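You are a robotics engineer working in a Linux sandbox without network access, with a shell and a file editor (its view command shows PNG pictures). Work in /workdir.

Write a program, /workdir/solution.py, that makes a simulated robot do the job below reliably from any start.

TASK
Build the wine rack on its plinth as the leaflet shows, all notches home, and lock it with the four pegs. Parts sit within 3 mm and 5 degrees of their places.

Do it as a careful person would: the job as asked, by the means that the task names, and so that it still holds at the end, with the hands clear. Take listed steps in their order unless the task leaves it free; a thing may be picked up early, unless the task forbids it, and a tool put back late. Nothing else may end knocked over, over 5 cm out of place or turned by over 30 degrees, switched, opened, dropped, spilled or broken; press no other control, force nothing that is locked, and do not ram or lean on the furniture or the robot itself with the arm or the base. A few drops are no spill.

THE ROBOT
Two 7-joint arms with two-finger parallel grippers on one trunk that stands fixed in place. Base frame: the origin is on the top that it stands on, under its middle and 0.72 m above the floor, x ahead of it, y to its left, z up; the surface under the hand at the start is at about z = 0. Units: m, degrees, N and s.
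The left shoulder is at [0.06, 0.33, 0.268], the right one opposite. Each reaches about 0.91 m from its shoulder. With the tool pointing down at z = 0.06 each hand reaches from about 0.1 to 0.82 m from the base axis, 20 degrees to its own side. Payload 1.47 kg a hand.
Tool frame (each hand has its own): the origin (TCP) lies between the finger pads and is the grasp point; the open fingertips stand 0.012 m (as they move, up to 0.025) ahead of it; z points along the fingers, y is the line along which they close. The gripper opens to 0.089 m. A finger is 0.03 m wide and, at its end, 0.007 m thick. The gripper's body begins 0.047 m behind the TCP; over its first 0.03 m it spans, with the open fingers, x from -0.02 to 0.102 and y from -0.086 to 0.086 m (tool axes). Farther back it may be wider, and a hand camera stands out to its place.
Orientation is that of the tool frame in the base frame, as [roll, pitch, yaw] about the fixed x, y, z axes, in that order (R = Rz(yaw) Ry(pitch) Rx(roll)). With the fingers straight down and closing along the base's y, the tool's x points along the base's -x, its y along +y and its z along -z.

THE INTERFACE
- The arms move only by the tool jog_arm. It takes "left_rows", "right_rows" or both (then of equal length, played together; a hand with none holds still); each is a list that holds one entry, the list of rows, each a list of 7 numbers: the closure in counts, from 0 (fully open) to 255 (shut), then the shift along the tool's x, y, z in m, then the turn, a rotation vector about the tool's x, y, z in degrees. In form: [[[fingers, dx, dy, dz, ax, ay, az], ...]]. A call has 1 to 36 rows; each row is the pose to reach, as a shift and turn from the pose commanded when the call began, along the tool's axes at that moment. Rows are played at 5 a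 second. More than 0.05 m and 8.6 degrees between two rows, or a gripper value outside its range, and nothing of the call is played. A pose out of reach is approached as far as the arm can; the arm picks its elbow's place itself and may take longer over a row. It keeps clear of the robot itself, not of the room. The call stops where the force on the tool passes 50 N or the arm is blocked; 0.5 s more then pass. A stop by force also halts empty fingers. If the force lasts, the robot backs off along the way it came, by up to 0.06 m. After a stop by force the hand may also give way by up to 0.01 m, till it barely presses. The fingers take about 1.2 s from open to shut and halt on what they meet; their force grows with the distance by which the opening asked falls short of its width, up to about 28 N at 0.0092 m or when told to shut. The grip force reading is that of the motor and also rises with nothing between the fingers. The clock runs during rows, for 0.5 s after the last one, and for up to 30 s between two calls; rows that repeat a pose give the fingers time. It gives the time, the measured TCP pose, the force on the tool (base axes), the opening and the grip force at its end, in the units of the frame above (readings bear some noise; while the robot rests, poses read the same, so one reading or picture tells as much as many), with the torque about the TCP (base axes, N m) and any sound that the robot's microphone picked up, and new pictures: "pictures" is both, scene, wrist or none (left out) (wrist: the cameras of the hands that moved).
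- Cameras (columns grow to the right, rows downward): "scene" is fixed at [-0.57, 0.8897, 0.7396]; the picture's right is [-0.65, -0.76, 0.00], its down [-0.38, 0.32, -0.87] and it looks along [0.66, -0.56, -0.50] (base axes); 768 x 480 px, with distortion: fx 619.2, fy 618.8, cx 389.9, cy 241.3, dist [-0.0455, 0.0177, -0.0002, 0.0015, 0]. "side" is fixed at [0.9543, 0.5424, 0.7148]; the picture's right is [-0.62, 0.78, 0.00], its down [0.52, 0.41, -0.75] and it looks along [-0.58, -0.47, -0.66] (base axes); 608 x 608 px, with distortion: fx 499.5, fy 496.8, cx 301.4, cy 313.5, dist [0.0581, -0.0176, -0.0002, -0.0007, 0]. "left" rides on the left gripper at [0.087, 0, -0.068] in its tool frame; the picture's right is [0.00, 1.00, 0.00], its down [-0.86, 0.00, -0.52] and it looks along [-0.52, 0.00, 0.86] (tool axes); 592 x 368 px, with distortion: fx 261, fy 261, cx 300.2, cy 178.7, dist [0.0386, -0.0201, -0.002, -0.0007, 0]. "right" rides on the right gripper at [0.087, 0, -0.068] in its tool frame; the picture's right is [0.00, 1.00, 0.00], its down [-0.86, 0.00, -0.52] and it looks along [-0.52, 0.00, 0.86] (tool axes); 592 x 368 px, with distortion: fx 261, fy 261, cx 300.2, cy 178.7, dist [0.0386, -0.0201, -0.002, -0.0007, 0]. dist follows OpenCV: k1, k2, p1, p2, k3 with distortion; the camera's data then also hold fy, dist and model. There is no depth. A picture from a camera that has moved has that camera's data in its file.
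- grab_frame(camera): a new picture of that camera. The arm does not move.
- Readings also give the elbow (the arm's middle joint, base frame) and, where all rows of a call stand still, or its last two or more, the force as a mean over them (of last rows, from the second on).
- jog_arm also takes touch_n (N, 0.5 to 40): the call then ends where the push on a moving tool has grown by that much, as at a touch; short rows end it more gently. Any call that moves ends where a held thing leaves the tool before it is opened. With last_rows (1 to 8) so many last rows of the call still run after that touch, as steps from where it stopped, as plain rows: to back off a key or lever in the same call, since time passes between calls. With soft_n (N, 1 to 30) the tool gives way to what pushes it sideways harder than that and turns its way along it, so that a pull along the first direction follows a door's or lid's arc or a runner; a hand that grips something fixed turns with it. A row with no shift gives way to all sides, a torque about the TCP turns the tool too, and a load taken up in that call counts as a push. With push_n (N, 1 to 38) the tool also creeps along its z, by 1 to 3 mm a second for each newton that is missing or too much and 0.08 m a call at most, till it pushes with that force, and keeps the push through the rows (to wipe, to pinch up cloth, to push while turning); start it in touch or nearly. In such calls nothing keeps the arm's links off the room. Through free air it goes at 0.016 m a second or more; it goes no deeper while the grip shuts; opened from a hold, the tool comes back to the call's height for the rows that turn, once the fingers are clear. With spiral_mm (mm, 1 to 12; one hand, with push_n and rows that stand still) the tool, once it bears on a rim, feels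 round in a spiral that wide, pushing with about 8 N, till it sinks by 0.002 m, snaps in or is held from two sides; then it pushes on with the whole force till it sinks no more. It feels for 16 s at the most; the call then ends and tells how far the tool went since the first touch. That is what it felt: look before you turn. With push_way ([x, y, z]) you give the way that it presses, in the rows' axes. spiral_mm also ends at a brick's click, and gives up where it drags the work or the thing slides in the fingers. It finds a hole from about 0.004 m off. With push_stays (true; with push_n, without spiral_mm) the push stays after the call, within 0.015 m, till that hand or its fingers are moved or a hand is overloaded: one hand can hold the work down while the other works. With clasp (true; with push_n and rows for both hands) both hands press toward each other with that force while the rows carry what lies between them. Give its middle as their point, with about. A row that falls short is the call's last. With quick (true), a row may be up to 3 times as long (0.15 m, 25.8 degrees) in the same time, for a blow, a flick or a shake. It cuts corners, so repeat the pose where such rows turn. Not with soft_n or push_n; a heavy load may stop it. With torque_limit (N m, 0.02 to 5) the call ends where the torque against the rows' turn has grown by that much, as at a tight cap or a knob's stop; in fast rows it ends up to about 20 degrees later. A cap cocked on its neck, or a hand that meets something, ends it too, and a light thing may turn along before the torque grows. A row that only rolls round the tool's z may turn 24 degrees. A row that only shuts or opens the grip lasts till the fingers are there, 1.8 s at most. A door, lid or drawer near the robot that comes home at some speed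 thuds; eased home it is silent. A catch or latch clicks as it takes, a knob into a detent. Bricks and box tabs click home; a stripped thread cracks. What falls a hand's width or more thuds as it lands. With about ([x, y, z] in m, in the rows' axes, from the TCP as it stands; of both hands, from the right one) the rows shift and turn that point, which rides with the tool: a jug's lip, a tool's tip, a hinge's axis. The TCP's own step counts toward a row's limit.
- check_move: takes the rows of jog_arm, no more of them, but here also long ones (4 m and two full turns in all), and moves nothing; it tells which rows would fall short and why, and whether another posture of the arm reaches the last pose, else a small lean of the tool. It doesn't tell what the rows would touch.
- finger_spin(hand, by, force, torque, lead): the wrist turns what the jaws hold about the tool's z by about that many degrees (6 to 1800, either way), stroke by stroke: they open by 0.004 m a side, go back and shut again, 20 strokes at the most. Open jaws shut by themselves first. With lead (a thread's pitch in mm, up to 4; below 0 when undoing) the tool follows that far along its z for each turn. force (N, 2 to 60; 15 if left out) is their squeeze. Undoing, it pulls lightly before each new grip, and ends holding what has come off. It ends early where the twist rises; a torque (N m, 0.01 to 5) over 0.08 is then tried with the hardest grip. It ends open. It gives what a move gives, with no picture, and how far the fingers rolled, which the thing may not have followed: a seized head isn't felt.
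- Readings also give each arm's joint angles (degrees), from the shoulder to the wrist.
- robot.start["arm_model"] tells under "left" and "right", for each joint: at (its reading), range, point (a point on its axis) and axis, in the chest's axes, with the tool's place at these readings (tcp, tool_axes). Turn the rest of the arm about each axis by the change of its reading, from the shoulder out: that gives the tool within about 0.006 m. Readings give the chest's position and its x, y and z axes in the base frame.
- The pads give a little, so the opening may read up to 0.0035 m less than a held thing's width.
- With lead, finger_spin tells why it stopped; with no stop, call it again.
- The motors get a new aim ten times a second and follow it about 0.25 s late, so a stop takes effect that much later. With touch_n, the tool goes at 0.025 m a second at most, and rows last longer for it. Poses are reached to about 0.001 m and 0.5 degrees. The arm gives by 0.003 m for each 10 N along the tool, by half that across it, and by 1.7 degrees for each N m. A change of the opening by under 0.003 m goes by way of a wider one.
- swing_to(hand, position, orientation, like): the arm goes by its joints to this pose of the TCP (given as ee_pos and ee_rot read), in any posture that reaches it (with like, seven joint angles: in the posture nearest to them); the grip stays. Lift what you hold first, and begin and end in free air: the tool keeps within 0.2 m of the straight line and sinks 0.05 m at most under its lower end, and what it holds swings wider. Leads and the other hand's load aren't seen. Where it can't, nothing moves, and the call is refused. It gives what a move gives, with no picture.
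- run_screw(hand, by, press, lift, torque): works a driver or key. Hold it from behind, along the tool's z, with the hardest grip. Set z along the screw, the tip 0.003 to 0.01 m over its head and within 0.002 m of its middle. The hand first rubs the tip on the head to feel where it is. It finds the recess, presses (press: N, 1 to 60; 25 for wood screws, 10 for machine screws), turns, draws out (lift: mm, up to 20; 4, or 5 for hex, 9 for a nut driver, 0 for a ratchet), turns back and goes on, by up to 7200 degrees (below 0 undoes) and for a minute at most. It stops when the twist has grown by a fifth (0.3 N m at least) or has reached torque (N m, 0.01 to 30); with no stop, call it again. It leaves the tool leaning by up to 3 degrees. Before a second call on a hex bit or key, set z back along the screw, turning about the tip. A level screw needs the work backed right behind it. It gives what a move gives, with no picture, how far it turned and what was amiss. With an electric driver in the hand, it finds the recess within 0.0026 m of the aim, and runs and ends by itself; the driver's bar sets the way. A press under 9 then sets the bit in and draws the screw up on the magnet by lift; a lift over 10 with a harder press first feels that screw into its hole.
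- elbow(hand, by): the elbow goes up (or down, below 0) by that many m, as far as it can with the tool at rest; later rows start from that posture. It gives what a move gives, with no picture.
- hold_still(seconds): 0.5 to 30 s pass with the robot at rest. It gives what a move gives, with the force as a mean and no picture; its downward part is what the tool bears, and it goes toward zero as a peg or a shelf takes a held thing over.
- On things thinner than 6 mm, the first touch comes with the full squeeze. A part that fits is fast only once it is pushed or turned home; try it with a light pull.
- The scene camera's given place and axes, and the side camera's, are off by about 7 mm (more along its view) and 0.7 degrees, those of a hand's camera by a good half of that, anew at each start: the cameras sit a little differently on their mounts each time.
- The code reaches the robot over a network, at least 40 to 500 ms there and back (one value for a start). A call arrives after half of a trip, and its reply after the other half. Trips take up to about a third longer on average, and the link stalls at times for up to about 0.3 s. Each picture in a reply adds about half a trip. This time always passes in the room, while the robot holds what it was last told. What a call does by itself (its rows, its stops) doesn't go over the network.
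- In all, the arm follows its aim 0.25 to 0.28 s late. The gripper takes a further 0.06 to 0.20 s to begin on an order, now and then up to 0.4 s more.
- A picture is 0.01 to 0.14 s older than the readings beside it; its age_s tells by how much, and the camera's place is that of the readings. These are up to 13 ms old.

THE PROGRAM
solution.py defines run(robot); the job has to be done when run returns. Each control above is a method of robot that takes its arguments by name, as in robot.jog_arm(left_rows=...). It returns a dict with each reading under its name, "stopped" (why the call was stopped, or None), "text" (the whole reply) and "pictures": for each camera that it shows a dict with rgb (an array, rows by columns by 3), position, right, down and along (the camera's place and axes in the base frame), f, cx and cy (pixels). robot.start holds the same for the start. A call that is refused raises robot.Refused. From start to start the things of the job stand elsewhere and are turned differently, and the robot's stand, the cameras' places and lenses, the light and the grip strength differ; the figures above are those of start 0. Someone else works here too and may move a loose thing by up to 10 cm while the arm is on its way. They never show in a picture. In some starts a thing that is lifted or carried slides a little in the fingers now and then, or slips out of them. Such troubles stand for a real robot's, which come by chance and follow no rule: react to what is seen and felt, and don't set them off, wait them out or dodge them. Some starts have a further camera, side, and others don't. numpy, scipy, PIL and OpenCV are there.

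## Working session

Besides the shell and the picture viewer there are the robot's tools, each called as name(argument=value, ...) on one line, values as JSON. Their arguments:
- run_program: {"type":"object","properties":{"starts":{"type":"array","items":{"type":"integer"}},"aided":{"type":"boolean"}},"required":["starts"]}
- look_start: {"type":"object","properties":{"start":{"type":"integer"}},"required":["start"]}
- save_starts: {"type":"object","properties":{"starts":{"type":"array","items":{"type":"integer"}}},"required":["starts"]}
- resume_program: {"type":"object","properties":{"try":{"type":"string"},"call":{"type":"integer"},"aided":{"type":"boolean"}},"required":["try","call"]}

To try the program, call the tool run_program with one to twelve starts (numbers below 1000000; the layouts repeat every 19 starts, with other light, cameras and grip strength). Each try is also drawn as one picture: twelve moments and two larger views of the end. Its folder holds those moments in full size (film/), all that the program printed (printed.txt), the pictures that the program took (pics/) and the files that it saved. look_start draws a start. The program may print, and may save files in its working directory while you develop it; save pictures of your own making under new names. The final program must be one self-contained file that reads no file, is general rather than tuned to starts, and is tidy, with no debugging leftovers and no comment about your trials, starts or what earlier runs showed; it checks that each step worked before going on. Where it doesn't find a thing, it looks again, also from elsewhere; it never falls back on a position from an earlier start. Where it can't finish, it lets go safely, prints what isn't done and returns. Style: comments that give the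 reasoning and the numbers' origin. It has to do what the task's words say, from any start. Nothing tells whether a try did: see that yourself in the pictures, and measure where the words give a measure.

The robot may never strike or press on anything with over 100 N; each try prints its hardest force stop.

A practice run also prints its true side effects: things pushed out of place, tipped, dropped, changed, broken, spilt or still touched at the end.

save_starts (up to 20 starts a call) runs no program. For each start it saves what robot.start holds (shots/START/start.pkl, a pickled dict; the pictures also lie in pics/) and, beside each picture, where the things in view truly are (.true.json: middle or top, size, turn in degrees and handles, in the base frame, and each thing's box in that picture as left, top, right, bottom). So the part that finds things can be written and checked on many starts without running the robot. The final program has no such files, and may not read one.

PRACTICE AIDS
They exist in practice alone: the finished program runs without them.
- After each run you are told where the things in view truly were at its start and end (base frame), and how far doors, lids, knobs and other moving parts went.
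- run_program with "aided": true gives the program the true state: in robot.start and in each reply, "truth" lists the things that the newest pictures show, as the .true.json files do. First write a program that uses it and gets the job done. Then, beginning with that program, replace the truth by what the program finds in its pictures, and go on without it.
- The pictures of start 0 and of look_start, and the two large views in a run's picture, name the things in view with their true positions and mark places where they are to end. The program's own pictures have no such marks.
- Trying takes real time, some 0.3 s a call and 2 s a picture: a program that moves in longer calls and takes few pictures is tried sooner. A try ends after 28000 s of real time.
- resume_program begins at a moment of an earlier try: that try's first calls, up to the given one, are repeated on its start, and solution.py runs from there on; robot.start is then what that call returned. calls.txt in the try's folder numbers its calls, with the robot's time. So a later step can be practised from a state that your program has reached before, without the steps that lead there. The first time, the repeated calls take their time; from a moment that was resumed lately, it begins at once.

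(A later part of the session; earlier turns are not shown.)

```bash
cd /workdir && cat src/65_search.py src/85_build.py src/90_run.py
```

```text
# ---------------------------------------------------------------- things that are not where they were

IN_RACK = play(2, 2, 8, 2, 3, 1)  # a part that is over its place, home or not
HOME = 0.002  # a part counts as home within this; on a notch's edge it stands 10 mm higher


def off_home(body, planned):
    """How far either end of a part is over or under where it should be, less the 0.5 mm that pictures are good to."""
    return abs(apply(inverse(planned) @ body.pose, np.outer((-1, 1), body.shape.high * X))[:, 2]).max() - 0.0005


class Searcher(Watcher):
    """Keeps count of what is built in, and finds again what has fallen or been moved."""

    def __init__(self, robot):
        super().__init__(robot)
        self.built = {}  # number of a place: the body in it

    def open_places(self):
        """The empty places of the lowest layer that has any."""
        empty = [place for place in PLACES if place.number not in self.built]
        return [place for place in empty if place.layer == empty[0].layer]

    def build_in(self, body, number, slot):
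        body.base, body.on_base = self.plinth, slot
        self.built[number] = body

    def take_out(self, number):
        """Gives up as lost a built part that is out of its place, and all that rest on it."""
        for n in [n for n in self.built if n == number or PLACES[n].layer > PLACES[number].layer]:
            body = self.built.pop(n)
            body.base, body.pose = None, body.pose
            self.lose(body)

    def review(self):
        """Fits the loose things to the latest views, and gives up as lost those that should show there and don't."""
        for body in self.lying_about():
            if body.base is None and body.shape in PARTS + (PLINTH,):
                before, weights = body.pose, FLAT if body.shape is PLINTH else resting(body)
                share, count, weakest = self.best_fit(body, [before], self.views, weights, 4, alone=True)
                self.note("  review", body, share, count, weakest, inverse(before) @ body.pose)
                if count < 60:
                    body.pose = before
                elif share < 0.4 or weakest < 0.2:
                    body.pose = before
                    self.lose(body)

    def review_rack(self):
        """The same for the built parts that are not yet held down at both ends: a falling or jammed one may have
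        knocked or pulled them out. Lower ones are too well hidden to judge, and can't move without these."""
        layer = self.open_places()[0].layer
        for number in [n for n in sorted(self.built) if PLACES[n].layer >= layer - 1]:
            body, planned = self.built[number], self.built[number].pose
            match = self.best_fit(body, [planned], self.views, IN_RACK, 9)
            off, body.pose = off_home(body, planned), planned
            self.note("  rack", number, *match, off * 1000)
            if match.count > 150 and (match.share < 0.35 or off > 2 * HOME):
                return self.take_out(number)
        return None

    def fell_home(self, body):
        """Whether a lost thing shows in an open place, into which it has slipped. It then counts as built in."""
        for place in self.open_places():
            if place.shape is body.shape:
                seat = self.plinth.pose @ place.slot
                probe = Body(body.shape, seat)
                match = self.best_fit(probe, [seat], self.views, IN_RACK, 5)
                self.note("  fell home?", place.number, *match, inverse(seat) @ probe.pose)
                if beyond_doubt(match) and off_home(probe, seat) < HOME:
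                    self.build_in(body, place.number, place.slot)
                    return True
        return False

    def whereabouts(self, body):
        """Poses from which to fit a lost board: the last one known, then those that the latest views suggest."""
        last = body.pose
        yield last
        if body.shape is PLINTH:  # it is alike from both ends, but what is built on it may not be
            for where, _ in upright_candidates(PLINTH, self.views, self.bench.pose, self.lying_about(), 3):
                yield min((where, where @ turn(Z, 180)), key=lambda t: apart(t, last)[1])
        else:
            found = tumbled_candidates(body.shape, self.views, self.bench.pose, self.visible(), self.random)
            yield from (where for where, score in found if score > 0.1)

    def find_again(self, body):
        """Whether the latest views show a lost part, however it lies, or the plinth. It is then given that pose."""
        last, shape = body.pose, body.shape
        match = self.best_fit(body, self.whereabouts(body), self.views, FLAT if shape is PLINTH else ANYHOW, 9, alone=True)
        self.note("again", shape.name, *match, body.pose)
        if shape is PLINTH:  # its lower edges are lost in its own shadow
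            found = match.share > 0.42 and match.weakest > 0.35
        else:
            distance, angle = apart(last, body.pose)
            found = beyond_doubt(match) and not self.overlaps(body) and (distance < 0.02 and angle < 15 or self.way_up(body))
        if not found:
            body.pose = last
        return found

    def way_up(self, body):
        """Turns a part's pose over if the latest views show it the other way up. Returns whether they can tell."""
        poses = body.pose, body.pose @ shift(z=body.shape.high[2]) @ turn(X, 180)
        if body.shape is PANEL:  # it has no top or bottom
            body.pose = max(poses, key=lambda where: where[2, 2])
            return True
        # Most edges fit either way up. Of the telling ones, 0.65 find an edge the right way up and 0.3 the wrong.
        shares = [self.best_fit(Body(body.shape.telling, where), [where], self.views, SEATED, 3).share for where in poses]
        self.note("  way up", shares)
        body.pose = poses[np.argmax(shares)]
        return max(shares) > 0.5

    def take_stock(self):
        """Finds in the latest views what is lost, and what else has moved. Returns places where a peg may be."""
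        leads = []
        for _ in range(4):
            missing = sorted(self.lost, key=lambda body: body.shape is not PLINTH)
            for body in missing:
                if self.fell_home(body) or body.shape is not PEG and self.find_again(body):
                    self.lost.remove(body)
                    self.bodies.append(body)
            if any(body.shape is PEG for body in self.lost):
                leads = self.adopt(PEG)
            self.review()
            if not self.lost and self.open_places():  # a thing that is still lost may be what hides a built one
                self.review_rack()
            if not self.lost or set(self.lost) == set(missing):
                break
        return leads

    def hiding_places(self):
        """Boxes in the plinth's frame that hold the lost things: a part may stand on the bench or on the rack, and
        the rack may have been moved by 0.1 m."""
        top = max([PLINTH_TOP] + [body.pose[2, 3] + body.shape.high[2] for body in self.built.values()])
        boxes = [(-2, 2, -2, 2, -1, PANEL.high[2] + HOLDER_FLOOR)]
        for shape in {body.shape for body in self.lost} - {PEG}:
            x, y = PLINTH.high[:2] + (0.1 if shape is PLINTH else 0.03)
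            boxes.append((-x, x, -y, y, 0, top + shape.high[2]))
        return boxes

    def look_around(self, point, unseen):
        """Takes views of a place from above and from four sides, as far as the arms reach. The fingers come down to
        0.15 m over the point that is looked at, so that is raised till they are clear of what is unseen."""
        points = point + np.outer(np.arange(0, 0.4, 0.01), Z)
        point = points[np.argmax(unseen.distance(points + 0.15 * Z) > 0.03)]
        self.look_at(point, 0.38, skip=self.lying_about())
        for heading in np.arange(0, 360, 90) + 35 * (self.rounds - 1):
            self.look_at(point, 0.36, 0, (38, 25), skip=self.lying_about(), headings=[heading + a for a in (0, 25, -25)])

    def search(self):
        """Looks for the lost things: around where they were last known, then all over the bench, and closely where
        they turn up or might be."""
        for hand in HANDS:
            self.withdraw(hand)
            if not self.held[hand] and self.clearance(hand, self.joints(hand), OPEN, idle=True)[0] > 0.005:
                self.step(hand, gap=OPEN)  # out of the picture's middle
        self.views, sought, visited, leads, first_round = [], [], [], [], self.rounds
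        while len(visited) < 7:
            sought += [body for body in self.lost if body not in sought]
            places = [body.middle * (1, 1, 0) + 0.03 * Z for body in self.lost]
            places += [body.middle for body in sought if body in self.bodies]
            if self.lost and self.rounds > first_round:
                places += leads[:2]
            places = [place for place in places if all(np.linalg.norm((place - seen)[:2]) > 0.14 for seen in visited)]
            if not places and (not self.lost or self.rounds >= first_round + 3):
                break
            with self.keeping_off(self.plinth.pose, self.hiding_places()) as unseen:
                for hand in HANDS * 3:
                    self.withdraw(hand)
                if places:
                    visited.append(places[0])
                    self.look_around(places[0], unseen)
                else:
                    self.scan()
            leads = self.take_stock()
        if self.lost:
            names = ", ".join(body.shape.name for body in self.lost)
            self.lost = [body for body in self.lost if body.shape is not PEG]  # it is sought again when it is due
            raise Trouble("not found: " + names)


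# ---------------------------------------------------------------- the job

class Builder(Worker):
    """Works through the leaflet one step at a time, each chosen from how things stand."""

    def __init__(self, robot):
        super().__init__(robot)
        self.peg_spots = []  # where a peg can still be taken when the rack stands

    def loose(self, shape):
        return [body for body in self.lying_about() if body.shape is shape and body.base is None]

    def targets(self, places):
        """The poses in which a part may be let go at some places, and from how high it comes."""
        turns = range(0, 360, 30) if places[0].shape is PEG else (0, 180)
        poses = [shift(z=p.release) @ self.plinth.pose @ p.slot @ turn(Z, a) for p in places for a in turns]
        return poses, places[0].entry - places[0].release + HOVER

    @contextlib.contextmanager
    def finished(self):
        """Plans in the room as it will be when only the pegs are left."""
        bodies = self.bodies
        self.bodies = [b for b in bodies if b.shape not in LAYERS]
        self.bodies += [Body(p.shape, self.plinth.pose @ p.slot, self.plinth) for p in PLACES if p.shape is not PEG]
        try:
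            yield
        finally:
            self.bodies = bodies

    def test_of_spots(self, shape):
        """A test of whether a thing that waits at some pose can be brought from there to its place."""
        places = [p for p in PLACES if p.shape is shape and p.number not in self.built]
        targets = self.targets([p for p in places if p.layer == places[0].layer])
        room = self.finished if shape is PEG else contextlib.nullcontext
        body, grips, tried = Body(shape, stance(shape)), [], set()
        with room():
            for grip, hand in itertools.product(grips_for(body), HANDS):
                key = hand, grip.after.round(4).tobytes()
                if firm(shape, grip.after) and key not in tried and len(grips) < 10:
                    if all(h != hand or apart(g.after, grip.after)[1] > 5 for h, g in grips):
                        tried.add(key)
                        grips += [(hand, grip)] * bool(self.best_put(hand, (body, inverse(grip.after)), *targets))

        def useful(where):
            body.pose = where
            with room():
                return any(self.plan_pick(hand, body, grip) for hand, grip in grips)
        return useful

    def plan_relay(self, bodies):
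        """A pick with which one of the things can be put where it is easier to get, or None."""
        for body, grips_of in [(b, grips_for) for b in bodies] + [(b, odd_peg_grips) for b in bodies if b.shape is PEG]:
            picks = []
            for hand, _, grip in self.picks([body], grips_of):
                fit_for = body.shape is not PEG or from_above(PEG, grip.after)
                if fit_for and all(p.hand != hand or apart(p.grip.before, grip.before)[1] > 25 for p in picks):
                    picks += filter(None, [self.plan_pick(hand, body, grip)])
                    if len(picks) > 4:
                        break
            holds = [(pick.hand, inverse(pick.grip.after)) for pick in picks]
            upright = [hold for hold in holds if from_above(body.shape, inverse(hold[1]))]
            upright.sort(key=lambda hold: round(laid(body.shape, stance(body.shape), hold[1])[2, 3] / 0.004))
            wait = upright and self.plan_wait(body, upright, self.test_of_spots(body.shape))
            for pick, (hand, in_hand) in zip(picks, holds):
                if in_hand is wait[1] if wait else body.shape is not PEG and self.plan_handover(hand, (body, in_hand)):
                    return pick
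        return None

    def walled_in(self):
        """The pegs that the finished rack would keep the hands from."""
        pegs = []
        with self.finished():
            for peg in self.loose(PEG):
                if not any(apart(peg.pose, spot)[0] < 0.003 for spot in self.peg_spots):
                    if any(self.plan_pick(*option) for option in self.picks([peg]) if firm(PEG, option[2].after)):
                        self.peg_spots.append(peg.pose)
                    else:
                        pegs.append(peg)
        return pegs

    def deliver(self, hand):
        """Builds in what a hand holds or, if that can't be done now or with this grip, puts it down."""
        (body, in_hand), places = self.held[hand], self.open_places()
        if body.shape is places[0].shape and firm(body.shape, inverse(in_hand)):
            puts = itertools.islice(self.puts(hand, self.held[hand], *self.targets(places)), 10)
            options = [(min(places, key=lambda p: apart(self.plinth.pose @ p.slot, put.target)[0]), put) for put in puts]
            watched = (option for option in options if any(True for _ in self.watching(hand, *option)))
            if options:
                return self.fit_in(hand, *next(watched, options[0]))
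        upright = [(hand, in_hand)] * int(from_above(body.shape, inverse(in_hand)))
        wait = upright and self.plan_wait(body, upright, self.test_of_spots(body.shape))
        handover = not wait and body.shape is not PEG and self.plan_handover(hand, self.held[hand])
        if handover:
            return self.hand_over(hand, *handover)
        wait = wait or self.plan_wait(body, [(hand, in_hand)], lambda where: True)
        if wait is None:
            self.shunned = []
            raise Trouble("no place to put the %s down" % body.shape.name)
        return self.set_down(hand, *wait[2:])

    def in_the_way(self):
        """The loose things that have tumbled, and so may bear on others, or that lie on the plinth or the rack."""
        local = {body: apply(inverse(self.plinth.pose) @ body.pose, body.shape.balls[:, :3])
                 for shape in PARTS for body in self.loose(shape)}
        return [body for body, points in local.items() if tumbled(body) or (abs(points[:, :2]) < PLINTH.high[:2]).all(1).any()]

    def advance(self):
        """Does the next thing that needs doing."""
        if self.lost:
            return self.search()
        for hand in HANDS:
            if self.held[hand]:
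                return self.deliver(hand)
        places = self.open_places()
        due, in_the_way = self.loose(places[0].shape), self.in_the_way()
        pick = self.plan_move([body for body in due if body in in_the_way], *self.targets(places))
        pick = pick or self.plan_relay(in_the_way) or places[0].shape is not PEG and self.plan_relay(self.walled_in())
        pick = pick or self.plan_move(due, *self.targets(places)) or self.plan_relay(due)
        if not pick:
            if not self.shunned:  # with no posture ruled out, the things may not be where they are thought to be
                for body in due:
                    self.lose(body)
                self.lost += [Body(places[0].shape, self.plinth.pose)] * (not due)
            self.shunned = []
            raise Trouble("no way to bring a %s to its place" % places[0].shape.name)
        return self.take(pick)

    def build(self):
        """Goes on till all is built, or till one part has met with 10 setbacks or taken 30 steps.

        A search in vain counts as four setbacks, since it has covered the whole bench three times."""
        most = steps = setbacks = 0
        while len(self.built) < len(PLACES):
            searching = bool(self.lost)
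            try:
                self.advance()
            except Trouble as trouble:
                setbacks += 4 if searching else 1
                if setbacks >= 10:
                    raise
                print("Setback:", trouble)
            steps += 1
            if len(self.built) > most:
                most, steps, setbacks, self.shunned = len(self.built), 0, 0, []
            if steps >= 30:
                raise Trouble("no headway")

    def let_go(self, hand):
        """Puts down what a hand holds: on a free place if there is a way to one, else where it is, by feel."""
        wait = self.plan_wait(self.held[hand][0], [(hand, self.held[hand][1])], lambda where: True)
        if wait:
            with contextlib.suppress(Trouble):
                self.set_down(hand, *wait[2:])
        if self.held[hand]:
            self.slide(hand, -self.tool(hand)[2, 3] * Z, pace=0.012, touch_n=4)
            self.release(hand, self.gap(hand) + 0.01)

    def finish(self):
        """Leaves both hands empty and well clear of the rack, and tells what isn't done."""
        self.shunned = []
        for hand in HANDS:
            with contextlib.suppress(Trouble):
                if self.held[hand]:
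                    self.let_go(hand)
                if self.built:
                    self.retire(hand, np.c_[apply(self.plinth.pose, [(x, 0, 0.17) for x in (-0.08, 0.08)]), (0.2, 0.2)])
        missing = collections.Counter(place.shape.name for place in PLACES if place.number not in self.built)
        if missing:
            print("Not built in:", ", ".join("%d x %s" % (count, name) for name, count in missing.items()))
        else:
            print("The rack is built and pegged.")


def run(robot):
    builder = Builder(robot)
    try:
        builder.survey()
        builder.build()
    except Trouble as trouble:
        print("Stopped:", trouble)
    finally:
        builder.finish()
```

```bash
cd /workdir && cat src/70_plan.py
```

```text
# ---------------------------------------------------------------- how to take a thing and where to put it

# `before` and `after` are the tool's pose in the thing's frame before and after the fingers have shut: a thing that
# is gripped askew turns into line with the pads. `gap` is the opening to come with, `width` that on the thing.
Grip = collections.namedtuple("Grip", "cost before after gap width")
Pick = collections.namedtuple("Pick", "hand body grip approach back lift rise")
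Put = collections.namedtuple("Put", "target postures gap")

PAD = 0.015  # half a finger's width
# How high over a part's lower side the fingertips stay: over the table, and for a runner over its 7 mm groove.
TIP_HEIGHT = {RAIL: 0.005, RUNNER: 0.010, BAR: 0.007, PANEL: 0.073}


def top_at(shape, x):
    return shape.boxes[abs(shape.boxes[:, 0].mean(1) - x) <= np.ptp(shape.boxes[:, 0], axis=1) / 2, 2, 1].max()


@functools.lru_cache(None)
def board_grips(shape, raised):
    """Grips from above on a standing part, the best first.

    Pitch, along the part, lengthens the reach for nothing. Roll does so too, but tips the part toward the hand,
    for which there is little room between the lugs of a holder (`raised`)."""
    places = {0: 0, 0.0445: 1.5, 0.0891: 3, 0.125: 7} if shape is RAIL else {0: 0, 0.016: 0.7, 0.032: 2, 0.048: 6}
    rolls = (0,) if shape is PANEL else (0, 6, 12) if raised else (0, 10, 18, 26, 34)
    grips = []
    for x, roll, pitch, flip, gap in itertools.product(
            {s * x for x in places for s in (-1, 1)}, {s * r for r in rolls for s in (-1, 1)},
            (0, 12, 24, 36, 48, -12, -24, -36), (0, 180), (0.030, 0.023, 0.019)):
        top, opening = top_at(shape, x), gap + 0.02 * abs(sind(roll))
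        tips = max(TIP_HEIGHT[shape], top - 0.033, 0.003 + (opening / 2 + 0.007) * abs(sind(roll))) + PAD * abs(sind(pitch))
        if top - tips < 0.011:
            continue
        pivot = flat(x, 0, (top + tips) / 2, flip)
        hold = shift(z=(tips - top) / 2) @ DOWN @ turn(Y, pitch) @ shift(z=-tip_ahead(THICK))
        cost = places[abs(x)] + (abs(pitch) / 18) ** 1.5 + (pitch < 0) + abs(roll) / 3 + ((0.030 - gap) / 0.006) ** 2
        grips.append(Grip(cost + 0.15 / (top - tips) * 0.2, pivot @ turn(X, roll) @ hold, pivot @ hold, opening, THICK))
    return sorted(grips, key=lambda grip: grip.cost)


@functools.lru_cache(None)
def odd_grips(shape):
    """Grips for when the usual ones find no room: on a part that leans or lies, or beside the partition."""
    half, height, grips = shape.high[0], shape.high[2], []
    lug = half - (RAIL_SPAN if shape is RAIL else SIDE_SPAN) - NOTCH_WIDTH / 2

    def add(cost, point, inward, closing, width, spare, depth, pitches, aside=0.0, rolls=(0,)):
        """The fingers come `inward` at a point of the surface, till their lowest corner is at `depth`."""
        frame = pose(point, np.c_[np.cross(closing, inward), closing, inward]) @ shift(z=depth / 2)
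        for pitch, roll, flip in itertools.product(pitches, rolls, (0, 180)):
            hold = shift(aside, 0, depth / 2 - PAD * abs(sind(pitch))) @ turn(Y, pitch) @ flat(0, 0, -tip_ahead(width), flip)
            grips.append(Grip(cost + abs(pitch) / 12 + abs(roll) / 4 + 0.05 / depth, frame @ turn(X, roll) @ hold, frame @ hold,
                              width + spare + 0.014 * abs(sind(roll)), width))

    for end, face in itertools.product((-1, 1), repeat=2):
        edge, inward = height * (face > 0), -face * Z
        for x in end * np.array((0, 0.0445, 0.0891, 0.132, 0.164) if shape is RAIL else (0, 0.022, 0.044, 0.078))[int(end < 0):]:
            top, lever = top_at(shape, x), 60 * abs(x)
            for depth, spare in itertools.product((0.026, 0.016, 0.009), (0.014, 0.006)):  # across the thickness
                add(12 + lever + 0.03 / spare, (x, 0, top * (face > 0)), inward, Y, THICK, spare, depth, (0, 20, -20, 40, -40))
            if shape is not PANEL and abs(x) < half - 0.035:  # across the height; a pad's edges meet a scallop 3 mm up
                top += 0.003 * (top < height)
                for spare in (0.016, 0.008):
                    add(18 + abs(lever - 3) + 0.03 / spare, (x, face * THICK / 2, top / 2), -face * Y, Z, top, spare, 0.011,
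                        (0, 15, -15, 30, -30), rolls=(0, 15, -15))
        for depth in (0.026, 0.012):  # across the thickness, from an end
            add(24, (end * half, 0, height / 2 + face * max(height / 2 - 0.02, 0)), -end * X, Y, THICK, 0.01, depth, (0, 30, -30))
        if shape.distance(np.array([end * (half - lug - 0.005), 0, edge]) + 0.005 * inward) > 0:
            # A finger goes into a notch, and the two pinch the lug between that and the part's end.
            x = end * (half - lug / 2)
            for aside, pitch in itertools.product((0, 0.011, -0.011), (0, 15, -15, 30, -30)):
                add(26 + 200 * abs(aside), (x, 0, edge), inward, X, lug, 0.0055, 0.0088 + 0.006 * abs(sind(pitch)), [pitch], aside)
            for side, pitch in itertools.product((-1, 1), (0, 18, -10)):
                add(28, (x, side * THICK / 2, edge), -side * Y, face * side * -X, lug, 0.0055, 0.0105, [pitch],
                    0.0062 + 0.01 * max(sind(pitch), 0))
    return grips


def peg_grips(peg):
    """Grips across a peg's head.

    The lowest corner of the pads goes up to 6.5 mm below the head's middle, which is 9 mm over the table, and the
    head into the middle of the pads' width at that height. For the sake of reach or room the pads may close askew,
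    on the head's two rims. That is firm enough to carry the peg to a better place."""
    axis, head = peg.pose[:3, 2], apply(peg.pose, 0.006 * Z)
    lying, heading, to_peg = axis[2] < 0.6, math.degrees(math.atan2(axis[1], axis[0])), inverse(peg.pose)
    grips = []
    for yaw, roll in itertools.product(range(0, 360, 12), (0, 7, -7, 13, -13) if lying else (0, 12, -12, 24, -24)):
        frame = flat(*head, heading + yaw) @ turn(X, roll) @ DOWN
        skew = abs(math.degrees(math.asin(frame[:3, 1] @ axis)))
        if skew > (50 if lying else 6):
            continue
        for pitch, gap in itertools.product((0, 12, 24, 36, 48, -12, -24), (0.034, 0.027)):
            deepest = min(0.0065, 0.007 - lying * (gap / 2 + 0.007) * abs(sind(roll)))
            for depth in (deepest, deepest - 0.0025):
                if depth > 0.002:
                    inward = min(depth / math.tan(2 * math.radians(max(abs(pitch), 1))), PAD)
                    side = np.sign(pitch)
                    tool = frame @ shift(-side * inward, 0, depth) @ turn(Y, pitch) @ shift(side * PAD, 0, -tip_ahead(0.018))
                    cost = (abs(pitch) / 15) ** 1.5 + abs(roll) / 7 + (skew > 6) * (9 + skew / 6) + 2 * (gap < 0.03)
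                    grips.append(Grip(cost + 0.02 / depth - 3, to_peg @ tool, to_peg @ tool, gap, 2 * PEG_RADIUS))
    return grips


def odd_peg_grips(peg):
    """Grips with any bit of the pads' ends, to fetch a peg that has rolled against something: on the head's rims,
    on the shaft, or on the head's two faces, over the shaft. The pads' lowest corner stays 2 mm over the table."""
    axis, to_peg, grips = peg.pose[:3, 2], inverse(peg.pose), []
    heading = math.degrees(math.atan2(axis[1], axis[0]))
    holds = ((0.006, 0, 2 * PEG_RADIUS, 0, 46), (-0.02, 0, 0.007, 0, 46), (-0.033, 0, 0.007, 0, 46), (0.007, 0.0065, PEG_HEAD, 59, 90))
    for (along, over, width, least, most), yaw in itertools.product(holds, range(0, 360, 15)):
        frame, tip = flat(*apply(peg.pose, along * Z) + over * Z, heading + yaw) @ DOWN, tip_ahead(width)
        if least <= abs(math.degrees(math.asin(frame[:3, 1] @ axis))) <= most:
            for pitch, aside in itertools.product((0, 15, 30, 42, 54, -15, -24, -32), (0, 0.006, -0.006, 0.013, -0.013)):
                tool = frame @ turn(Y, pitch) @ shift(aside)
                depth = min((apply(tool, [-PAD * X, PAD * X])[:, 2].min() - 0.002) / cosd(pitch), 0.002 if over else 0.006)
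                tool = to_peg @ tool @ shift(z=depth - tip)
                if depth > 0.0008 and (along > 0 or head_beside_pads(tool) > 0.012):
                    grips.append(Grip(abs(pitch) / 15 + 300 * abs(aside) + 0.008 / depth, tool, tool, width + 0.01, width))
    return grips


def head_beside_pads(hold):
    """How far the middle of a peg's head lies beyond the edges of the pads, for the tool's pose in the peg's frame."""
    x, _, z = apply(inverse(hold), 0.006 * Z)
    return max(abs(x) - PAD, z - tip_ahead(0.018))


def grips_for(body):
    """The usual grips for a thing as it lies or stands, the best first."""
    grips = peg_grips(body) if body.shape is PEG else board_grips(body.shape, body.pose[2, 3] > 0.0045)
    if body.shape is RUNNER or tumbled(body):
        grips = [grip for grip in grips + odd_grips(body.shape) if body.pose[2, :3] @ grip.before[:3, 2] < -0.3]
    return sorted(grips, key=lambda grip: grip.cost)


def by_lug(shape, in_hand):
    """Whether the fingers close along a part rather than across it."""
    return shape is not PEG and abs(in_hand[1, 0]) > 0.7


def firm(shape, hold):
    """Whether a hold (the tool's pose in the thing's frame) will do for building in, and not just for carrying."""
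    if shape is PEG:
        return abs(hold[2, 1]) < sind(8) and head_beside_pads(hold) < 0.003
    # From farther out, the arm's half degree moves a rail's far notch by over 2 mm. A lug bears only the lightest part.
    return from_above(shape, hold) and abs(hold[0, 3]) < 0.11 and (shape is RUNNER or abs(hold[1, 1]) > 0.7)


def from_above(shape, hold):
    """Whether the hand is over a thing when that is put down as it should rest."""
    return (laid(shape, stance(shape), inverse(hold)) @ hold)[2, 2] < -0.55


def tumbled(body):
    """Whether a part does something other than stand on the table or in a holder."""
    return body.shape in LAYERS and (body.pose[2, 2] < cosd(6) or body.pose[2, 3] > 0.014)


PEG_TURNS = np.array([turn(Z, angle) for angle in range(0, 360, 3)])
HOVER = 0.028  # over the first touch: the room kept on the way, and a little more


def stance(shape):
    """How a thing rests on the table: a part stands, a peg lies on the rim of its head and on its tip."""
    return shift(z=0.0089) @ turn(Y, 82.5) if shape is PEG else np.eye(4)


class Planner(Searcher):
    """Finds grips and postures for taking a thing and putting it somewhere."""

    def __init__(self, robot):
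        super().__init__(robot)
        self.caught = {}  # parts that held on when lifted, and the end by which they did

    def snug(self, hand, tools, gap, near=None, skip=()):
        """Postures for tool poses close to things, or None if the arm doesn't reach or the hand doesn't fit.

        All balls are grown by about a quarter, which leaves 1 mm at the pads and 14 mm at the arm."""
        balls, arm = hand_balls(gap), self.arms[hand]
        wrists = apply_all(tools, -arm.length * Z[None])[:, 0]
        if np.linalg.norm(wrists - arm.shoulder, axis=1).max() > 0.72:  # 0.645 of arm and 0.076 of the wrist's crank
            return None
        centres, radii = apply_all(tools, balls[:, :3]), balls[:, 3] * 1.27
        if self.gaps(centres, radii, skip).min() < 0 or between_balls(centres, radii, self.barred).min() < 0:
            return None
        for first in sorted(arm.postures(tools[0]), key=lambda q: abs(q[4]) if near is None else abs(q - near).sum())[:2]:
            postures = self.line_postures(hand, tools, first)
            if postures is None or any(h == hand and abs(postures - q).max(1).min() < 12 for h, q in self.shunned):
                continue
            if self.clearance(hand, postures, gap, skip=skip, grow=1.27).min() >= 0:
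                return postures
        return None

    def plan_pick(self, hand, body, grip):
        """Comes in along the fingers, and lifts till the thing is clear of its neighbours."""
        at, load = body.pose @ grip.before, (body, inverse(grip.after))
        if self.snug(hand, [at], grip.gap) is None:
            return None
        for back in (0.075, 0.11, 0.15):
            approach = self.snug(hand, [at @ shift(z=-d) for d in np.linspace(0, back, round(back / 0.018) + 1)], grip.gap)
            if approach is None:
                return None
            if self.clearance(hand, approach[-1], grip.gap)[0] > 0.02:
                break
        else:
            return None
        outline = apply(body.pose, body.shape.balls[:, :3])
        tops = [apply(b.pose, box_corners(b.shape.boxes))[..., 2].max() for b in self.bodies
                if b is not body and b.base is None and b.shape in KIT and b.shape is not LEAFLET and b.distance(outline).min() < 0.05]
        height = max([0.02] + tops) + 0.035 - outline[:, 2].min()
        around = [body] + [b for b in self.all(BLOCK) if body.shape is PEG]  # a peg may stand in a hole of the block
        inward = unit((self.arms[hand].shoulder - at[:3, 3]) * (1, 1, 0))
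        for rise in (height * Z, height * Z + 0.02 * inward, height * Z - 0.02 * inward, 0.6 * height * Z,
                     0.01 * Z - back * at[:3, 2]):
            tools = [shift(*(rise * share)) @ at for share in np.linspace(0, 1, 6)]
            lift = self.snug(hand, tools[1:], grip.width, approach[0], [body])
            if lift is None:
                continue
            carried = self.gaps(apply_all([t @ load[1] for t in tools[1:]], body.shape.balls[:, :3]), body.shape.balls[:, 3], around)
            if carried.min() > -0.003 and self.clearance(hand, lift[-1], grip.width, load)[0] > 0.015:
                return Pick(hand, body, grip, approach[::-1], back, lift, rise)
        return None

    def plan_put(self, hand, load, target, above, near=None):
        """Comes straight down from `above`, opens and leaves along the fingers."""
        body, in_hand = load
        at, lug = target @ inverse(in_hand), by_lug(body.shape, in_hand)
        width = 0.018 if lug or body.shape is PEG else THICK
        down = self.snug(hand, [shift(z=z) @ at for z in (0, above / 2, above)], width, near, [body])
        if down is None or self.clearance(hand, down[-1], width, load)[0] < 0.008:
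            return None
        for gap in (width + 0.006,) if lug else (width + 0.016, width + 0.008):
            away = self.snug(hand, [at @ shift(z=-d) for d in (0, 0.03, 0.06)], gap, down[0], [body])
            if away is not None:
                return Put(target, np.vstack([down[::-1], away]), gap)
        return None

    def puts(self, hand, load, targets, above):
        """The puts at several places, or turns of one, those with the least contorted arm first."""
        options = [(self.arms[hand].posture(shift(z=above) @ target @ inverse(load[1])), target) for target in targets]
        options = sorted((option for option in options if option[0] is not None), key=lambda option: strain(option[0]))
        return filter(None, (self.plan_put(hand, load, target, above) for _, target in options))

    def best_put(self, hand, load, targets, above):
        return next(self.puts(hand, load, targets, above), None)

    def picks(self, bodies, grips_of=grips_for):
        """All ways to take one of some things, the best grips first. With under 5 mm to spare, a grip costs more."""
        options = []
        for body in bodies:
            grips = grips_of(body)
            balls = np.array([hand_balls(grip.gap) for grip in grips])
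            balls, tools = balls[:, balls[0, :, 3] < 0.008], body.pose @ [grip.before for grip in grips]  # the fingers
            centres = balls[..., :3] @ tools[:, :3, :3].transpose(0, 2, 1) + tools[:, None, :3, 3]
            for grip, room in zip(grips, self.gaps(centres, balls[0, :, 3], (body, self.bench))):
                cost = grip.cost + 1500 * max(0.005 - room, 0)
                if body in self.caught:  # pulled from anywhere but over the catch, it would only tilt and jam harder
                    cost += 200 * abs(grip.after[0, 3] - apply(inverse(body.pose), self.caught[body])[0])
                options += [(hand, body, grip._replace(cost=cost)) for hand in HANDS if room > 0]
        return sorted(options, key=lambda option: option[2].cost)

    def plan_move(self, bodies, targets, above):
        """The easiest pick of one of the things with which one of the targets can be reached, or None."""
        puts, found, worst = {}, [], np.inf
        for hand, body, grip in self.picks([body for body in bodies if body not in self.caught]):
            if grip.cost > worst or len(found) > 7:
                break
            key = hand, grip.after.round(4).tobytes()
            pick = puts.get(key, True) and firm(body.shape, grip.after) and self.plan_pick(hand, body, grip)
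            if pick and key not in puts:
                puts[key] = self.best_put(hand, (body, inverse(grip.after)), targets, above)
            if pick and puts[key]:
                found.append((grip.cost + strain(pick.approach[-1]) + strain(puts[key].postures[0]), pick))
                worst = min(worst, found[-1][0] - 0.5)
        return min(found, key=lambda item: item[0])[1] if found else None

    def spots(self, body, near):
        """Free places on the table for a thing to wait, the handiest first. Each is a list of its turns there."""
        grid = apply(self.bench.pose, [(x, y, 0) for x in np.arange(-0.6, 0.61, 0.04) for y in np.arange(-0.32, 0.33, 0.04)])
        reach = np.array([np.linalg.norm((grid - arm.shoulder)[:, :2], axis=1) for arm in self.arms.values()])
        awkward = np.maximum(abs(reach - 0.46) - 0.14, 0)  # from 0.32 to 0.60 m a hand can take any turn
        merit = awkward.min(0) + 0.3 * awkward.max(0) + 0.05 * np.linalg.norm(grid - near, axis=1)
        from_rack = self.plinth.distance(grid + 0.01 * Z)
        merit += np.maximum(0.16 - from_rack, 0)  # the finished rack is as tall as the hand and wrist are long
        if body.shape is PEG:  # it may roll in a circle 0.13 m wide, and no hand can get it from beside the partition
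            merit += np.maximum(abs(apply(inverse(self.bench.pose), grid))[:, :2] - (0.5, 0.2), 0).sum(1) * 2
        balls, taken = body.shape.balls, []
        for point in grid[np.argsort(merit)]:
            if all(np.linalg.norm(point - other_point) > 0.06 for other_point in taken):
                turns = [flat(*point[:2], 0, yaw) @ stance(body.shape) for yaw in range(0, 360, 30)]
                centres = apply_all(turns, balls[:, :3])
                free = self.gaps(centres, balls[:, 3], (body, self.bench)) > 0.03
                free &= between_balls(centres, balls[:, 3], self.barred) > 0.05
                free &= (abs(apply(inverse(self.bench.pose), centres)[..., :2]) < (0.61, 0.35)).all((1, 2))
                if free.any():
                    taken.append(point)
                    yield [where for where, ok in zip(turns, free) if ok]

    def plan_wait(self, body, holds, useful):
        """One of some holds (hand, pose in it), a pose on the table that passes the test `useful`, and the put there."""
        for turns in itertools.islice(self.spots(body, body.middle), 25):
            tests = 0
            for where in turns:
                for hand, in_hand in holds:
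                    put = self.plan_put(hand, (body, in_hand), laid(body.shape, where, in_hand), 0.06)
                    if put and strain(put.postures[0]) < 2.5:
                        if useful(where):
                            return hand, in_hand, where, put
                        tests += 1
                        break
                if tests > 2:
                    break
        return None

    def plan_handover(self, hand, load):
        """Where in the air the other hand can take a part from this one by a usual grip, or None.

        Gives the postures with which this hand then backs off, the other's grip, and its postures on the way in."""
        body, taker, hold = load[0], other(hand), inverse(load[1])
        giving, taking = hand_balls(0.04), hand_balls(0.03)
        giving, options = np.c_[apply(hold, giving[:, :3]), giving[:, 3]], []
        for grip in board_grips(body.shape, False):
            if grip.gap == 0.03 and firm(body.shape, grip.after):
                centres = apply_all([grip.after @ shift(z=-d) for d in (0, 0.04)], taking[:, :3])
                tips, rest = (between_balls(centres[:, part], taking[part, 3], giving).min() for part in (taking[:, 3] < 0.01, taking[:, 3] >= 0.01))
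                if tips > 0.015 and rest > 0.035:
                    options.append((grip.cost - 100 * min(rest, 0.07), grip))
        # Low down and off the rack, so that nothing comes to harm should the part fall.
        points = np.array(list(itertools.product((0.3, 0.38, 0.46, 0.54), (0, 0.1, -0.1, 0.2, -0.2), (0.1, 0.17, 0.25, 0.33, 0.42))))
        points = points[(abs(apply(inverse(self.bench.pose), points)[:, :2]) < (0.55, 0.3)).all(1)]
        merit = points[:, 2] + 0.3 * abs(points[:, 1]) + np.maximum(0.15 - self.plinth.distance(points * (1, 1, 0)), 0)
        for point in points[np.argsort(merit)]:
            for _, grip in sorted(options, key=lambda option: option[0])[:6]:
                tilts = [turn(X, tilt) for tilt in range(0, 360, 15)]
                tilt = min(tilts, key=lambda t: max((t @ hold)[2, 2], (t @ grip.after)[2, 2]))  # both hands point down
                for yaw in range(0, 360, 30):
                    where = flat(*point, yaw) @ tilt @ shift(*-(hold + grip.after)[:3, 3] / 2)
                    out = self.snug(hand, [where @ hold @ shift(z=-d) for d in (0, 0.045, 0.09)], 0.04, skip=[body])
                    if out is None or strain(out[0]) > 2 or self.clearance(hand, out[0], 0.04, load)[0] < 0.025:
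                        continue
                    back = self.snug(taker, [where @ grip.after @ shift(z=-d) for d in (0, 0.045, 0.09)], grip.gap, skip=[body])
                    if back is None or strain(back[0]) > 2 or self.clearance(taker, back, grip.gap, skip=[body]).min() < 0.025:
                        continue
                    (mine, radii, on_arm), (theirs, _, _) = self.balls(hand, out, 0.04), self.balls(taker, back, 0.04)
                    pairs = ((mine, theirs[0]), (theirs, mine[0]))
                    if all(between_balls(a[:, :on_arm], radii[:on_arm], np.c_[b, radii]).min() > 0.05 for a, b in pairs):
                        return out, grip, back[::-1]
        return None


def laid(shape, where, in_hand):
    """The pose in which a thing is let go to rest at `where`: 2 mm higher, or as much as keeps the pads off the table.

    A peg may be turned about its axis at will, so that turn is taken with which it falls least from an upright hand."""
    targets = where @ (PEG_TURNS if shape is PEG else PEG_TURNS[:1])
    tools = targets @ inverse(in_hand)
    lowest = apply_all(tools, box_corners(finger_boxes(0.034)[:2]).reshape(-1, 3))[..., 2].min(1)
    falls = np.maximum(0.003 - lowest, 0.002)
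    best = np.argmin(falls + 0.03 * tools[:, 2, 2])
    return shift(z=min(falls[best], 0.015)) @ targets[best]


def strain(q):
    """How awkward a posture is: elbow stretched or folded, forearm rolled, wrist straight, last joint near its end."""
    return max(45 - q[3], q[3] - 150, 0) / 10 + abs(q[4]) / 90 + max(35 - abs(q[5]), 0) / 15 + max(abs(q[6]) - 140, 0) / 20
```

```bash
cd /workdir && cat src/80_work.py
```

```text
# ---------------------------------------------------------------- taking and putting

IN_PADS = play(4, 0.3, 4, 0.4, 3, 0.4)  # in the tool's axes: a thing may slide and turn between the pads, no more
BY_LUG = play(2, 1, 4, 4, 2, 2)  # a part that is held by a lug droops by some degrees, as the pads give
SHIFTED = play(1, 1, 0.4, 0.1, 0.1, 0.3)  # the plinth, which is loose


class Worker(Planner):
    """Takes things and puts them down or into the rack, checking each step."""

    def sagged(self, hand):
        """Poses to which a part in a hand may have slid down or swung between the pads, about where they grip it."""
        if not self.held[hand] or self.held[hand][0].shape is PEG:
            return []
        body, in_hand = self.held[hand]
        face = np.array(list(itertools.product(np.linspace(-PAD, PAD, 11), [0], tip_ahead(THICK) - np.linspace(0, 0.03, 11))))
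        off = body.shape.distance(apply(inverse(in_hand), face))
        pads = self.tool(hand) @ shift(*face[off <= max(off.min(), 0)].mean(0))
        down = unit(-pads[2, :3] * (1, 0, 1))
        moves = [shift(*(down * way)) @ turn(in_hand[:3, 1], angle)
                 for angle in (0, 5, -5, 11, -11, 18, -18) for way in (0, 0.007, 0.014, 0.021, 0.028)][1:]
        if by_lug(body.shape, in_hand):  # the part's weight has a long lever on so small a patch
            moves = [turn(Y, side * angle) for angle in range(7, 78, 7) for side in (1, -1)] + moves
        return [pads @ move @ inverse(pads) @ body.pose for move in moves]

    def still_held(self, hand):
        """Whether a hand's own camera shows a part that hangs by a lug held as before. It notes the new hold."""
        body, in_hand = self.held[hand]
        view = self.look(hand)
        self.measure(body, [view], about(BY_LUG, in_hand), 12, self.sagged(hand))
        self.held[hand] = body, inverse(view.tool) @ body.pose
        return apart(in_hand, self.held[hand][1])[1] < 8

    def grasp(self, hand, body, grip, weights):
        """Comes in on a thing in stages, looking at it before each, and shuts the fingers on it."""
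        self.views, giver = [], other(hand)
        for distances, options in (((0.05,), {"pace": 0.015}), ((0.018, 0), {"pace": 0.005, "touch_n": 5})):
            self.look(hand)
            if self.measure(body, self.views, weights, 9, self.sagged(giver)) is False:
                raise Trouble("the %s is not where it was" % body)
            if self.held[giver]:
                self.held[giver] = body, inverse(self.tool(giver)) @ body.pose
            at = body.pose @ grip.before
            stopped = self.creep(hand, at, -at[:3, 2], distances, **options)
        self.note("  down", stopped, inverse(at) @ self.tool(hand), self.force(hand))
        if apart(at, self.tool(hand))[0] > 0.003:
            if "force" in (stopped or ""):  # the other hand, or this one the other way round, would fare no better
                self.shunned += [(h, q) for h in HANDS for a in (0, 180) for q in self.arms[h].postures(at @ turn(Z, a))]
            raise Trouble("the fingers did not get to the %s: %s" % (body, stopped))
        self.step(hand, gap=0, rest=1)
        miss = untwist(inverse(at) @ self.tool(hand))
        self.note("  shut", self.gap(hand), self.last[hand + "_grip_force"], twist(miss), self.force(hand))
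        if abs(self.gap(hand) - grip.width) > 0.005:
            self.step(hand, gap=grip.gap, rest=1)
            raise Trouble("the fingers did not shut on the %s" % body)
        # The pads bring the thing into their middle plane; within that plane it stays where it was.
        self.held[hand], self.views = (body, inverse(grip.after @ twist(miss * (1, 0, 1, 0, 1, 0)))), []

    def ready(self, hand, gap):
        """Gives an empty hand an opening, where there is room for that."""
        self.withdraw(hand)
        if abs(self.gap(hand) - gap) > 0.002:
            self.step(hand, gap=gap)

    def take(self, pick):
        hand, body, grip = pick[:3]
        self.note("take", hand, body, grip.cost, grip.before, grip.gap, body.pose)
        self.ready(hand, grip.gap)
        self.go(hand, pick.approach[0], then=[*pick.approach, *pick.lift])
        try:
            self.grasp(hand, body, grip, resting(body))
        except Trouble:
            self.shunned.append((hand, pick.approach[-1]))
            if "out of reach" not in self.last["text"]:  # else the hand has only stopped short
                self.lose(body)
            raise
        self.lift(pick)

    def hand_over(self, hand, out, grip, approach):
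        """Holds a part out, has the other hand take it, and backs off."""
        body, taker = self.held[hand][0], other(hand)
        self.note("hand over", hand, out[0], approach[0], grip.after)
        self.ready(taker, grip.gap)
        self.go(hand, out[0], then=out)
        if by_lug(body.shape, self.held[hand][1]) and not self.still_held(hand):
            raise Trouble("the %s has swung in the fingers" % body.shape.name)
        self.go(taker, approach[0], yields=False)
        try:
            self.grasp(taker, body, grip, play(4, 4, 4, 4, 3, 3))
        except Trouble:
            self.shunned.append((taker, approach[0]))
            self.line(taker, self.arms[taker].forward(approach[0])[0], pace=0.015)
            raise
        self.held[hand] = None
        self.step(hand, gap=self.gap(hand) + 0.008, rest=1)
        self.note("  given", self.force(hand), self.force(taker), self.torque(taker))
        self.step(hand, shift(z=-0.09), pace=0.015)

    def lift(self, pick):
        """Lifts by feel. No part weighs over 2 N, so more pull or a strong torque means that it is caught on something.

        It is then put back, to be pulled off from right over the catch. A notch that sits on a holder's lug takes 14 N."""
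        hand, body, start = pick.hand, pick.body, self.tool(pick.hand)
        freeing = self.caught.pop(body, None) is not None
        for rise in (0.012 * unit(pick.rise), pick.rise):
            stopped = self.line(hand, shift(*rise) @ start, pace=0.005, touch_n=22 if freeing else 7)
            tipping = self.torque(hand) @ body.pose[:3, 1]
            self.note("  lift", stopped, self.gap(hand), self.force(hand), tipping)
            if not freeing and abs(tipping) > 0.35 or stopped not in (None, "out of reach"):
                break
        else:
            return
        self.line(hand, start, pace=0.005, touch_n=25)
        self.release(hand, pick.grip.gap)
        self.lose(body)
        self.caught[body] = apply(body.pose, np.sign(tipping) * body.shape.high[0] * X)
        raise Trouble("the %s is caught on something" % body)

    def align(self, hand, place, slot, watched):
        """Measures the held thing and its seat in the same pictures, so that the cameras' errors drop out."""
        body, in_hand = self.held[hand]
        views = [self.look(other(hand))] if watched else []
        views.append(self.look(hand))
        if self.measure(self.plinth, views, SHIFTED) is False:
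            self.lose(self.plinth)
            raise Trouble("the rack is not where it was")
        if watched or body.shape is not PEG:  # a peg's own hand sees too little of it
            weights, guesses = about(BY_LUG if by_lug(body.shape, in_hand) else IN_PADS, in_hand), self.sagged(hand)
            self.measure(body, views[:1], weights, 12, guesses)
            if not self.measure(body, views, weights, 5) and body.shape is not PEG:  # the fingers may hide most of a peg
                if not self.measure(body, views, weights, 9, guesses):
                    raise Trouble("the %s is not seen in the hand" % body.shape.name)
            self.held[hand] = body, inverse(views[-1].tool) @ body.pose
            self.note("  in hand", in_hand, self.held[hand][1])
        return self.seat(place, slot, views)

    def seat(self, place, slot, views):
        """Where a thing has to go: the plinth's groove, the notches of the two parts under it, or a bar's hole."""
        seat = self.plinth.pose @ slot
        offsets = []
        for number in [p.number for p in PLACES if p.layer == place.layer - 1]:
            part = self.built[number]
            planned = part.pose
            span = RAIL_SPAN if part.shape is RAIL else SIDE_SPAN
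            notch = min(((s * span, 0, part.shape.high[2]) for s in (-1, 1)), key=lambda n: np.linalg.norm(apply(planned, n) - seat[:3, 3]))
            if place.shape is not PEG or np.linalg.norm(apply(planned, notch) - seat[:3, 3]) < 0.03:
                self.measure(part, views, SEATED, 4)
                offsets.append([apply(inverse(seat) @ where, notch) for where in (planned, part.pose)])
                part.pose = planned
        if not offsets:
            return seat
        planned, found = np.moveaxis(offsets, 1, 0)
        yaw = math.degrees(np.ptp(planned[:, 0]) and np.diff(found[:, 1])[0] / np.diff(planned[:, 0])[0])
        return seat @ flat(*(found - planned).mean(0), yaw)

    def release(self, hand, gap, leave=True):
        body, in_hand = self.held[hand]
        body.pose, self.held[hand], self.views = self.tool(hand) @ in_hand, None, []
        self.step(hand, gap=gap, rest=1)
        if leave:
            self.step(hand, shift(z=-0.06), pace=0.015)

    def height(self, hand, seat):
        return (self.tool(hand) @ self.held[hand][1])[2, 3] - seat[2, 3]

    def log(self, tag, hand, seat, *more):
        self.note("  " + tag, inverse(seat) @ self.tool(hand) @ self.held[hand][1], self.force(hand), self.torque(hand), *more)

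    def sink(self, hand, seat):
        """Lowers what the hand holds till it bears on something. Returns whether it is then home."""
        way = self.tool(hand)[:3, :3].T @ Z * -(self.height(hand, seat) + 0.005)
        self.step(hand, pose(way), pace=0.002, touch_n=7)
        self.log("sink", hand, seat, bool(self.last["stopped"]))
        return self.height(hand, seat) < HOME

    def wiggle(self, hand, seat, radius):
        """Pushes down lightly and moves the thing about in a small loop, till the notches' lead-ins take it."""
        to_tool = inverse(self.tool(hand))
        centre = shift(z=self.height(hand, seat)) @ seat @ inverse(self.held[hand][1])
        loop = [shift(radius * cosd(a), radius * sind(a)) for a in range(0, 361, 45)] + [np.eye(4)] * 3
        self.jog(hand, [untwist(to_tool @ move @ centre) for move in loop], push_n=4, push_way=(-to_tool[:3, 2]).tolist())
        self.log("wiggle", hand, seat, self.last["stopped"])

    def insert(self, hand, place, seat):
        """Lowers what the hand holds onto its seat and feels about there. Returns whether it went home.

        A peg's tip finds its hole from 1.5 mm off. Dragged over the bar it would stick and swing the peg between
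        the pads, so it is lifted from try to try, first to the two sides toward which it can swing."""
        at, over = seat @ inverse(self.held[hand][1]), place.entry - place.release
        self.creep(hand, at, Z, over + np.array([0.014, 0.007, 0.002]), pace=0.006)
        self.log("creep", hand, seat)
        for attempt, angle in enumerate((90, 270, 30, 210, 150, 330)[:6 if place.shape is PEG else 2]):
            if self.sink(hand, seat):
                return True
            if place.shape is PEG and self.height(hand, seat) > over - 0.003:
                aside = apply(turn(Z, angle), 0.0022 * unit(at[:3, 1] * (1, 1, 0)))
                self.creep(hand, shift(*aside) @ at, Z, over + np.array([0.005, 0.002]), pace=0.006)
            else:
                self.wiggle(hand, seat, 0.0018 if attempt else 0.001)
        return self.sink(hand, seat)

    def watching(self, hand, place, put):
        """Up to four postures from which the other hand can watch a put: a part's two ends, or a peg's shaft."""
        body, in_hand = self.held[hand]
        end = 0 if body.shape is PEG else body.shape.high[0] - 0.02
        points = apply(put.target, [(x, 0, place.entry + 0.02 if end else -0.01) for x in (-end, end)])
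        return itertools.islice(self.lookouts(hand, points, (put.target @ inverse(in_hand))[:3, 1], put.postures), 4)

    def stand_by(self, hand, place, put):
        """Takes the other hand to where it watches a put. Returns whether it got there."""
        for q in self.watching(hand, place, put):
            with contextlib.suppress(Blocked):
                self.go(other(hand), q, yields=False)
                return True
        return False

    def fit_in(self, hand, place, put):
        body = self.held[hand][0]
        slot = inverse(self.plinth.pose) @ put.target
        self.note("fit", hand, place.shape.name, slot, put.postures[0])
        self.go(hand, put.postures[0], then=put.postures)
        watched = self.stand_by(hand, place, put)
        self.note("  watched", watched, self.joints(other(hand)))
        with self.attempt(hand, put.postures[0]):
            for _ in range(3):
                seat = self.align(hand, place, slot, watched)
                if self.insert(hand, place, seat):
                    break
                self.slide(hand, (place.entry - place.release + HOVER - self.height(hand, seat)) * Z, pace=0.008)
            else:
                self.lose(self.plinth)  # so that the rack gets a good look
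                raise Trouble("the %s does not go in" % body.shape.name)
        self.release(hand, put.gap, leave=body.shape is not PEG)
        self.build_in(body, place.number, shift(z=-place.release) @ slot)
        if body.shape is not PEG or not self.press(hand, body):
            views = [self.look(h) for h in HANDS if watched or h == hand]
            self.measure(self.plinth, views, SHIFTED)
            self.check(place.number, views)

    def press(self, hand, peg):
        """Pushes a peg home with the lower edge of the shut fingers, 3 mm past the middle of its head.

        They aim 6 mm too deep, which gives 5 to 10 N. Returns whether the head stopped them at the right height."""
        tool = self.tool(hand)
        edge = np.array([-math.copysign(PAD, tool[2, 0]), 0, tip_ahead(0)])
        over = apply(peg.pose, PEG_HEAD * Z) + 0.003 * tool[:3, 2] * (1, 1, 0)
        at = pose(over - tool[:3, :3] @ edge, tool[:3, :3])
        clear = at[2, 3] - tool[2, 3] + 0.022  # over the head, should it have stayed where it was let go
        self.slide(hand, clear * Z, pace=0.01)
        self.line(hand, shift(z=0.022) @ at, gap=0, pace=0.002, rest=2)
        self.line(hand, shift(z=-0.006) @ at, pace=0.002, touch_n=10)
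        self.note("  press", inverse(at) @ self.tool(hand), (self.tool(hand) - at)[2, 3], self.force(hand))
        if self.tool(hand)[2, 3] - at[2, 3] > HOME:  # a tight one gets up to 25 N
            self.line(hand, shift(z=-0.008) @ at, pace=0.002, touch_n=15)
        home = abs(self.tool(hand)[2, 3] - at[2, 3]) < HOME + 0.0005
        self.slide(hand, 0.02 * Z, pace=0.01)
        self.step(hand, shift(z=-0.05), gap=0.03, pace=0.015)
        return home

    def check(self, number, views):
        """Makes sure that a built part is home at both ends."""
        body = self.built[number]
        planned = body.pose
        if not self.measure(body, views, IN_RACK, 12) or off_home(body, planned) > HOME:
            self.take_out(number)
            raise Trouble("the %s is not home" % body)
        body.pose = planned

    def set_down(self, hand, where, put):
        """Lowers what the hand holds to rest at `where`, by feel, and looks at how it came to rest."""
        body = self.held[hand][0]
        self.note("set down", hand, body.shape.name, put.target)
        self.go(hand, put.postures[0], then=put.postures)
        at = put.target @ inverse(self.held[hand][1])
        self.creep(hand, at, Z, (0.02, -0.002), pace=0.004, touch_n=3)
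        self.log("down", hand, put.target, self.last["stopped"])
        self.release(hand, put.gap)
        body.pose = where
        if self.measure(body, [self.look(hand)], resting(body), 12) is False:
            self.lose(body)
            raise Trouble("the %s is not where it was put" % body)
```

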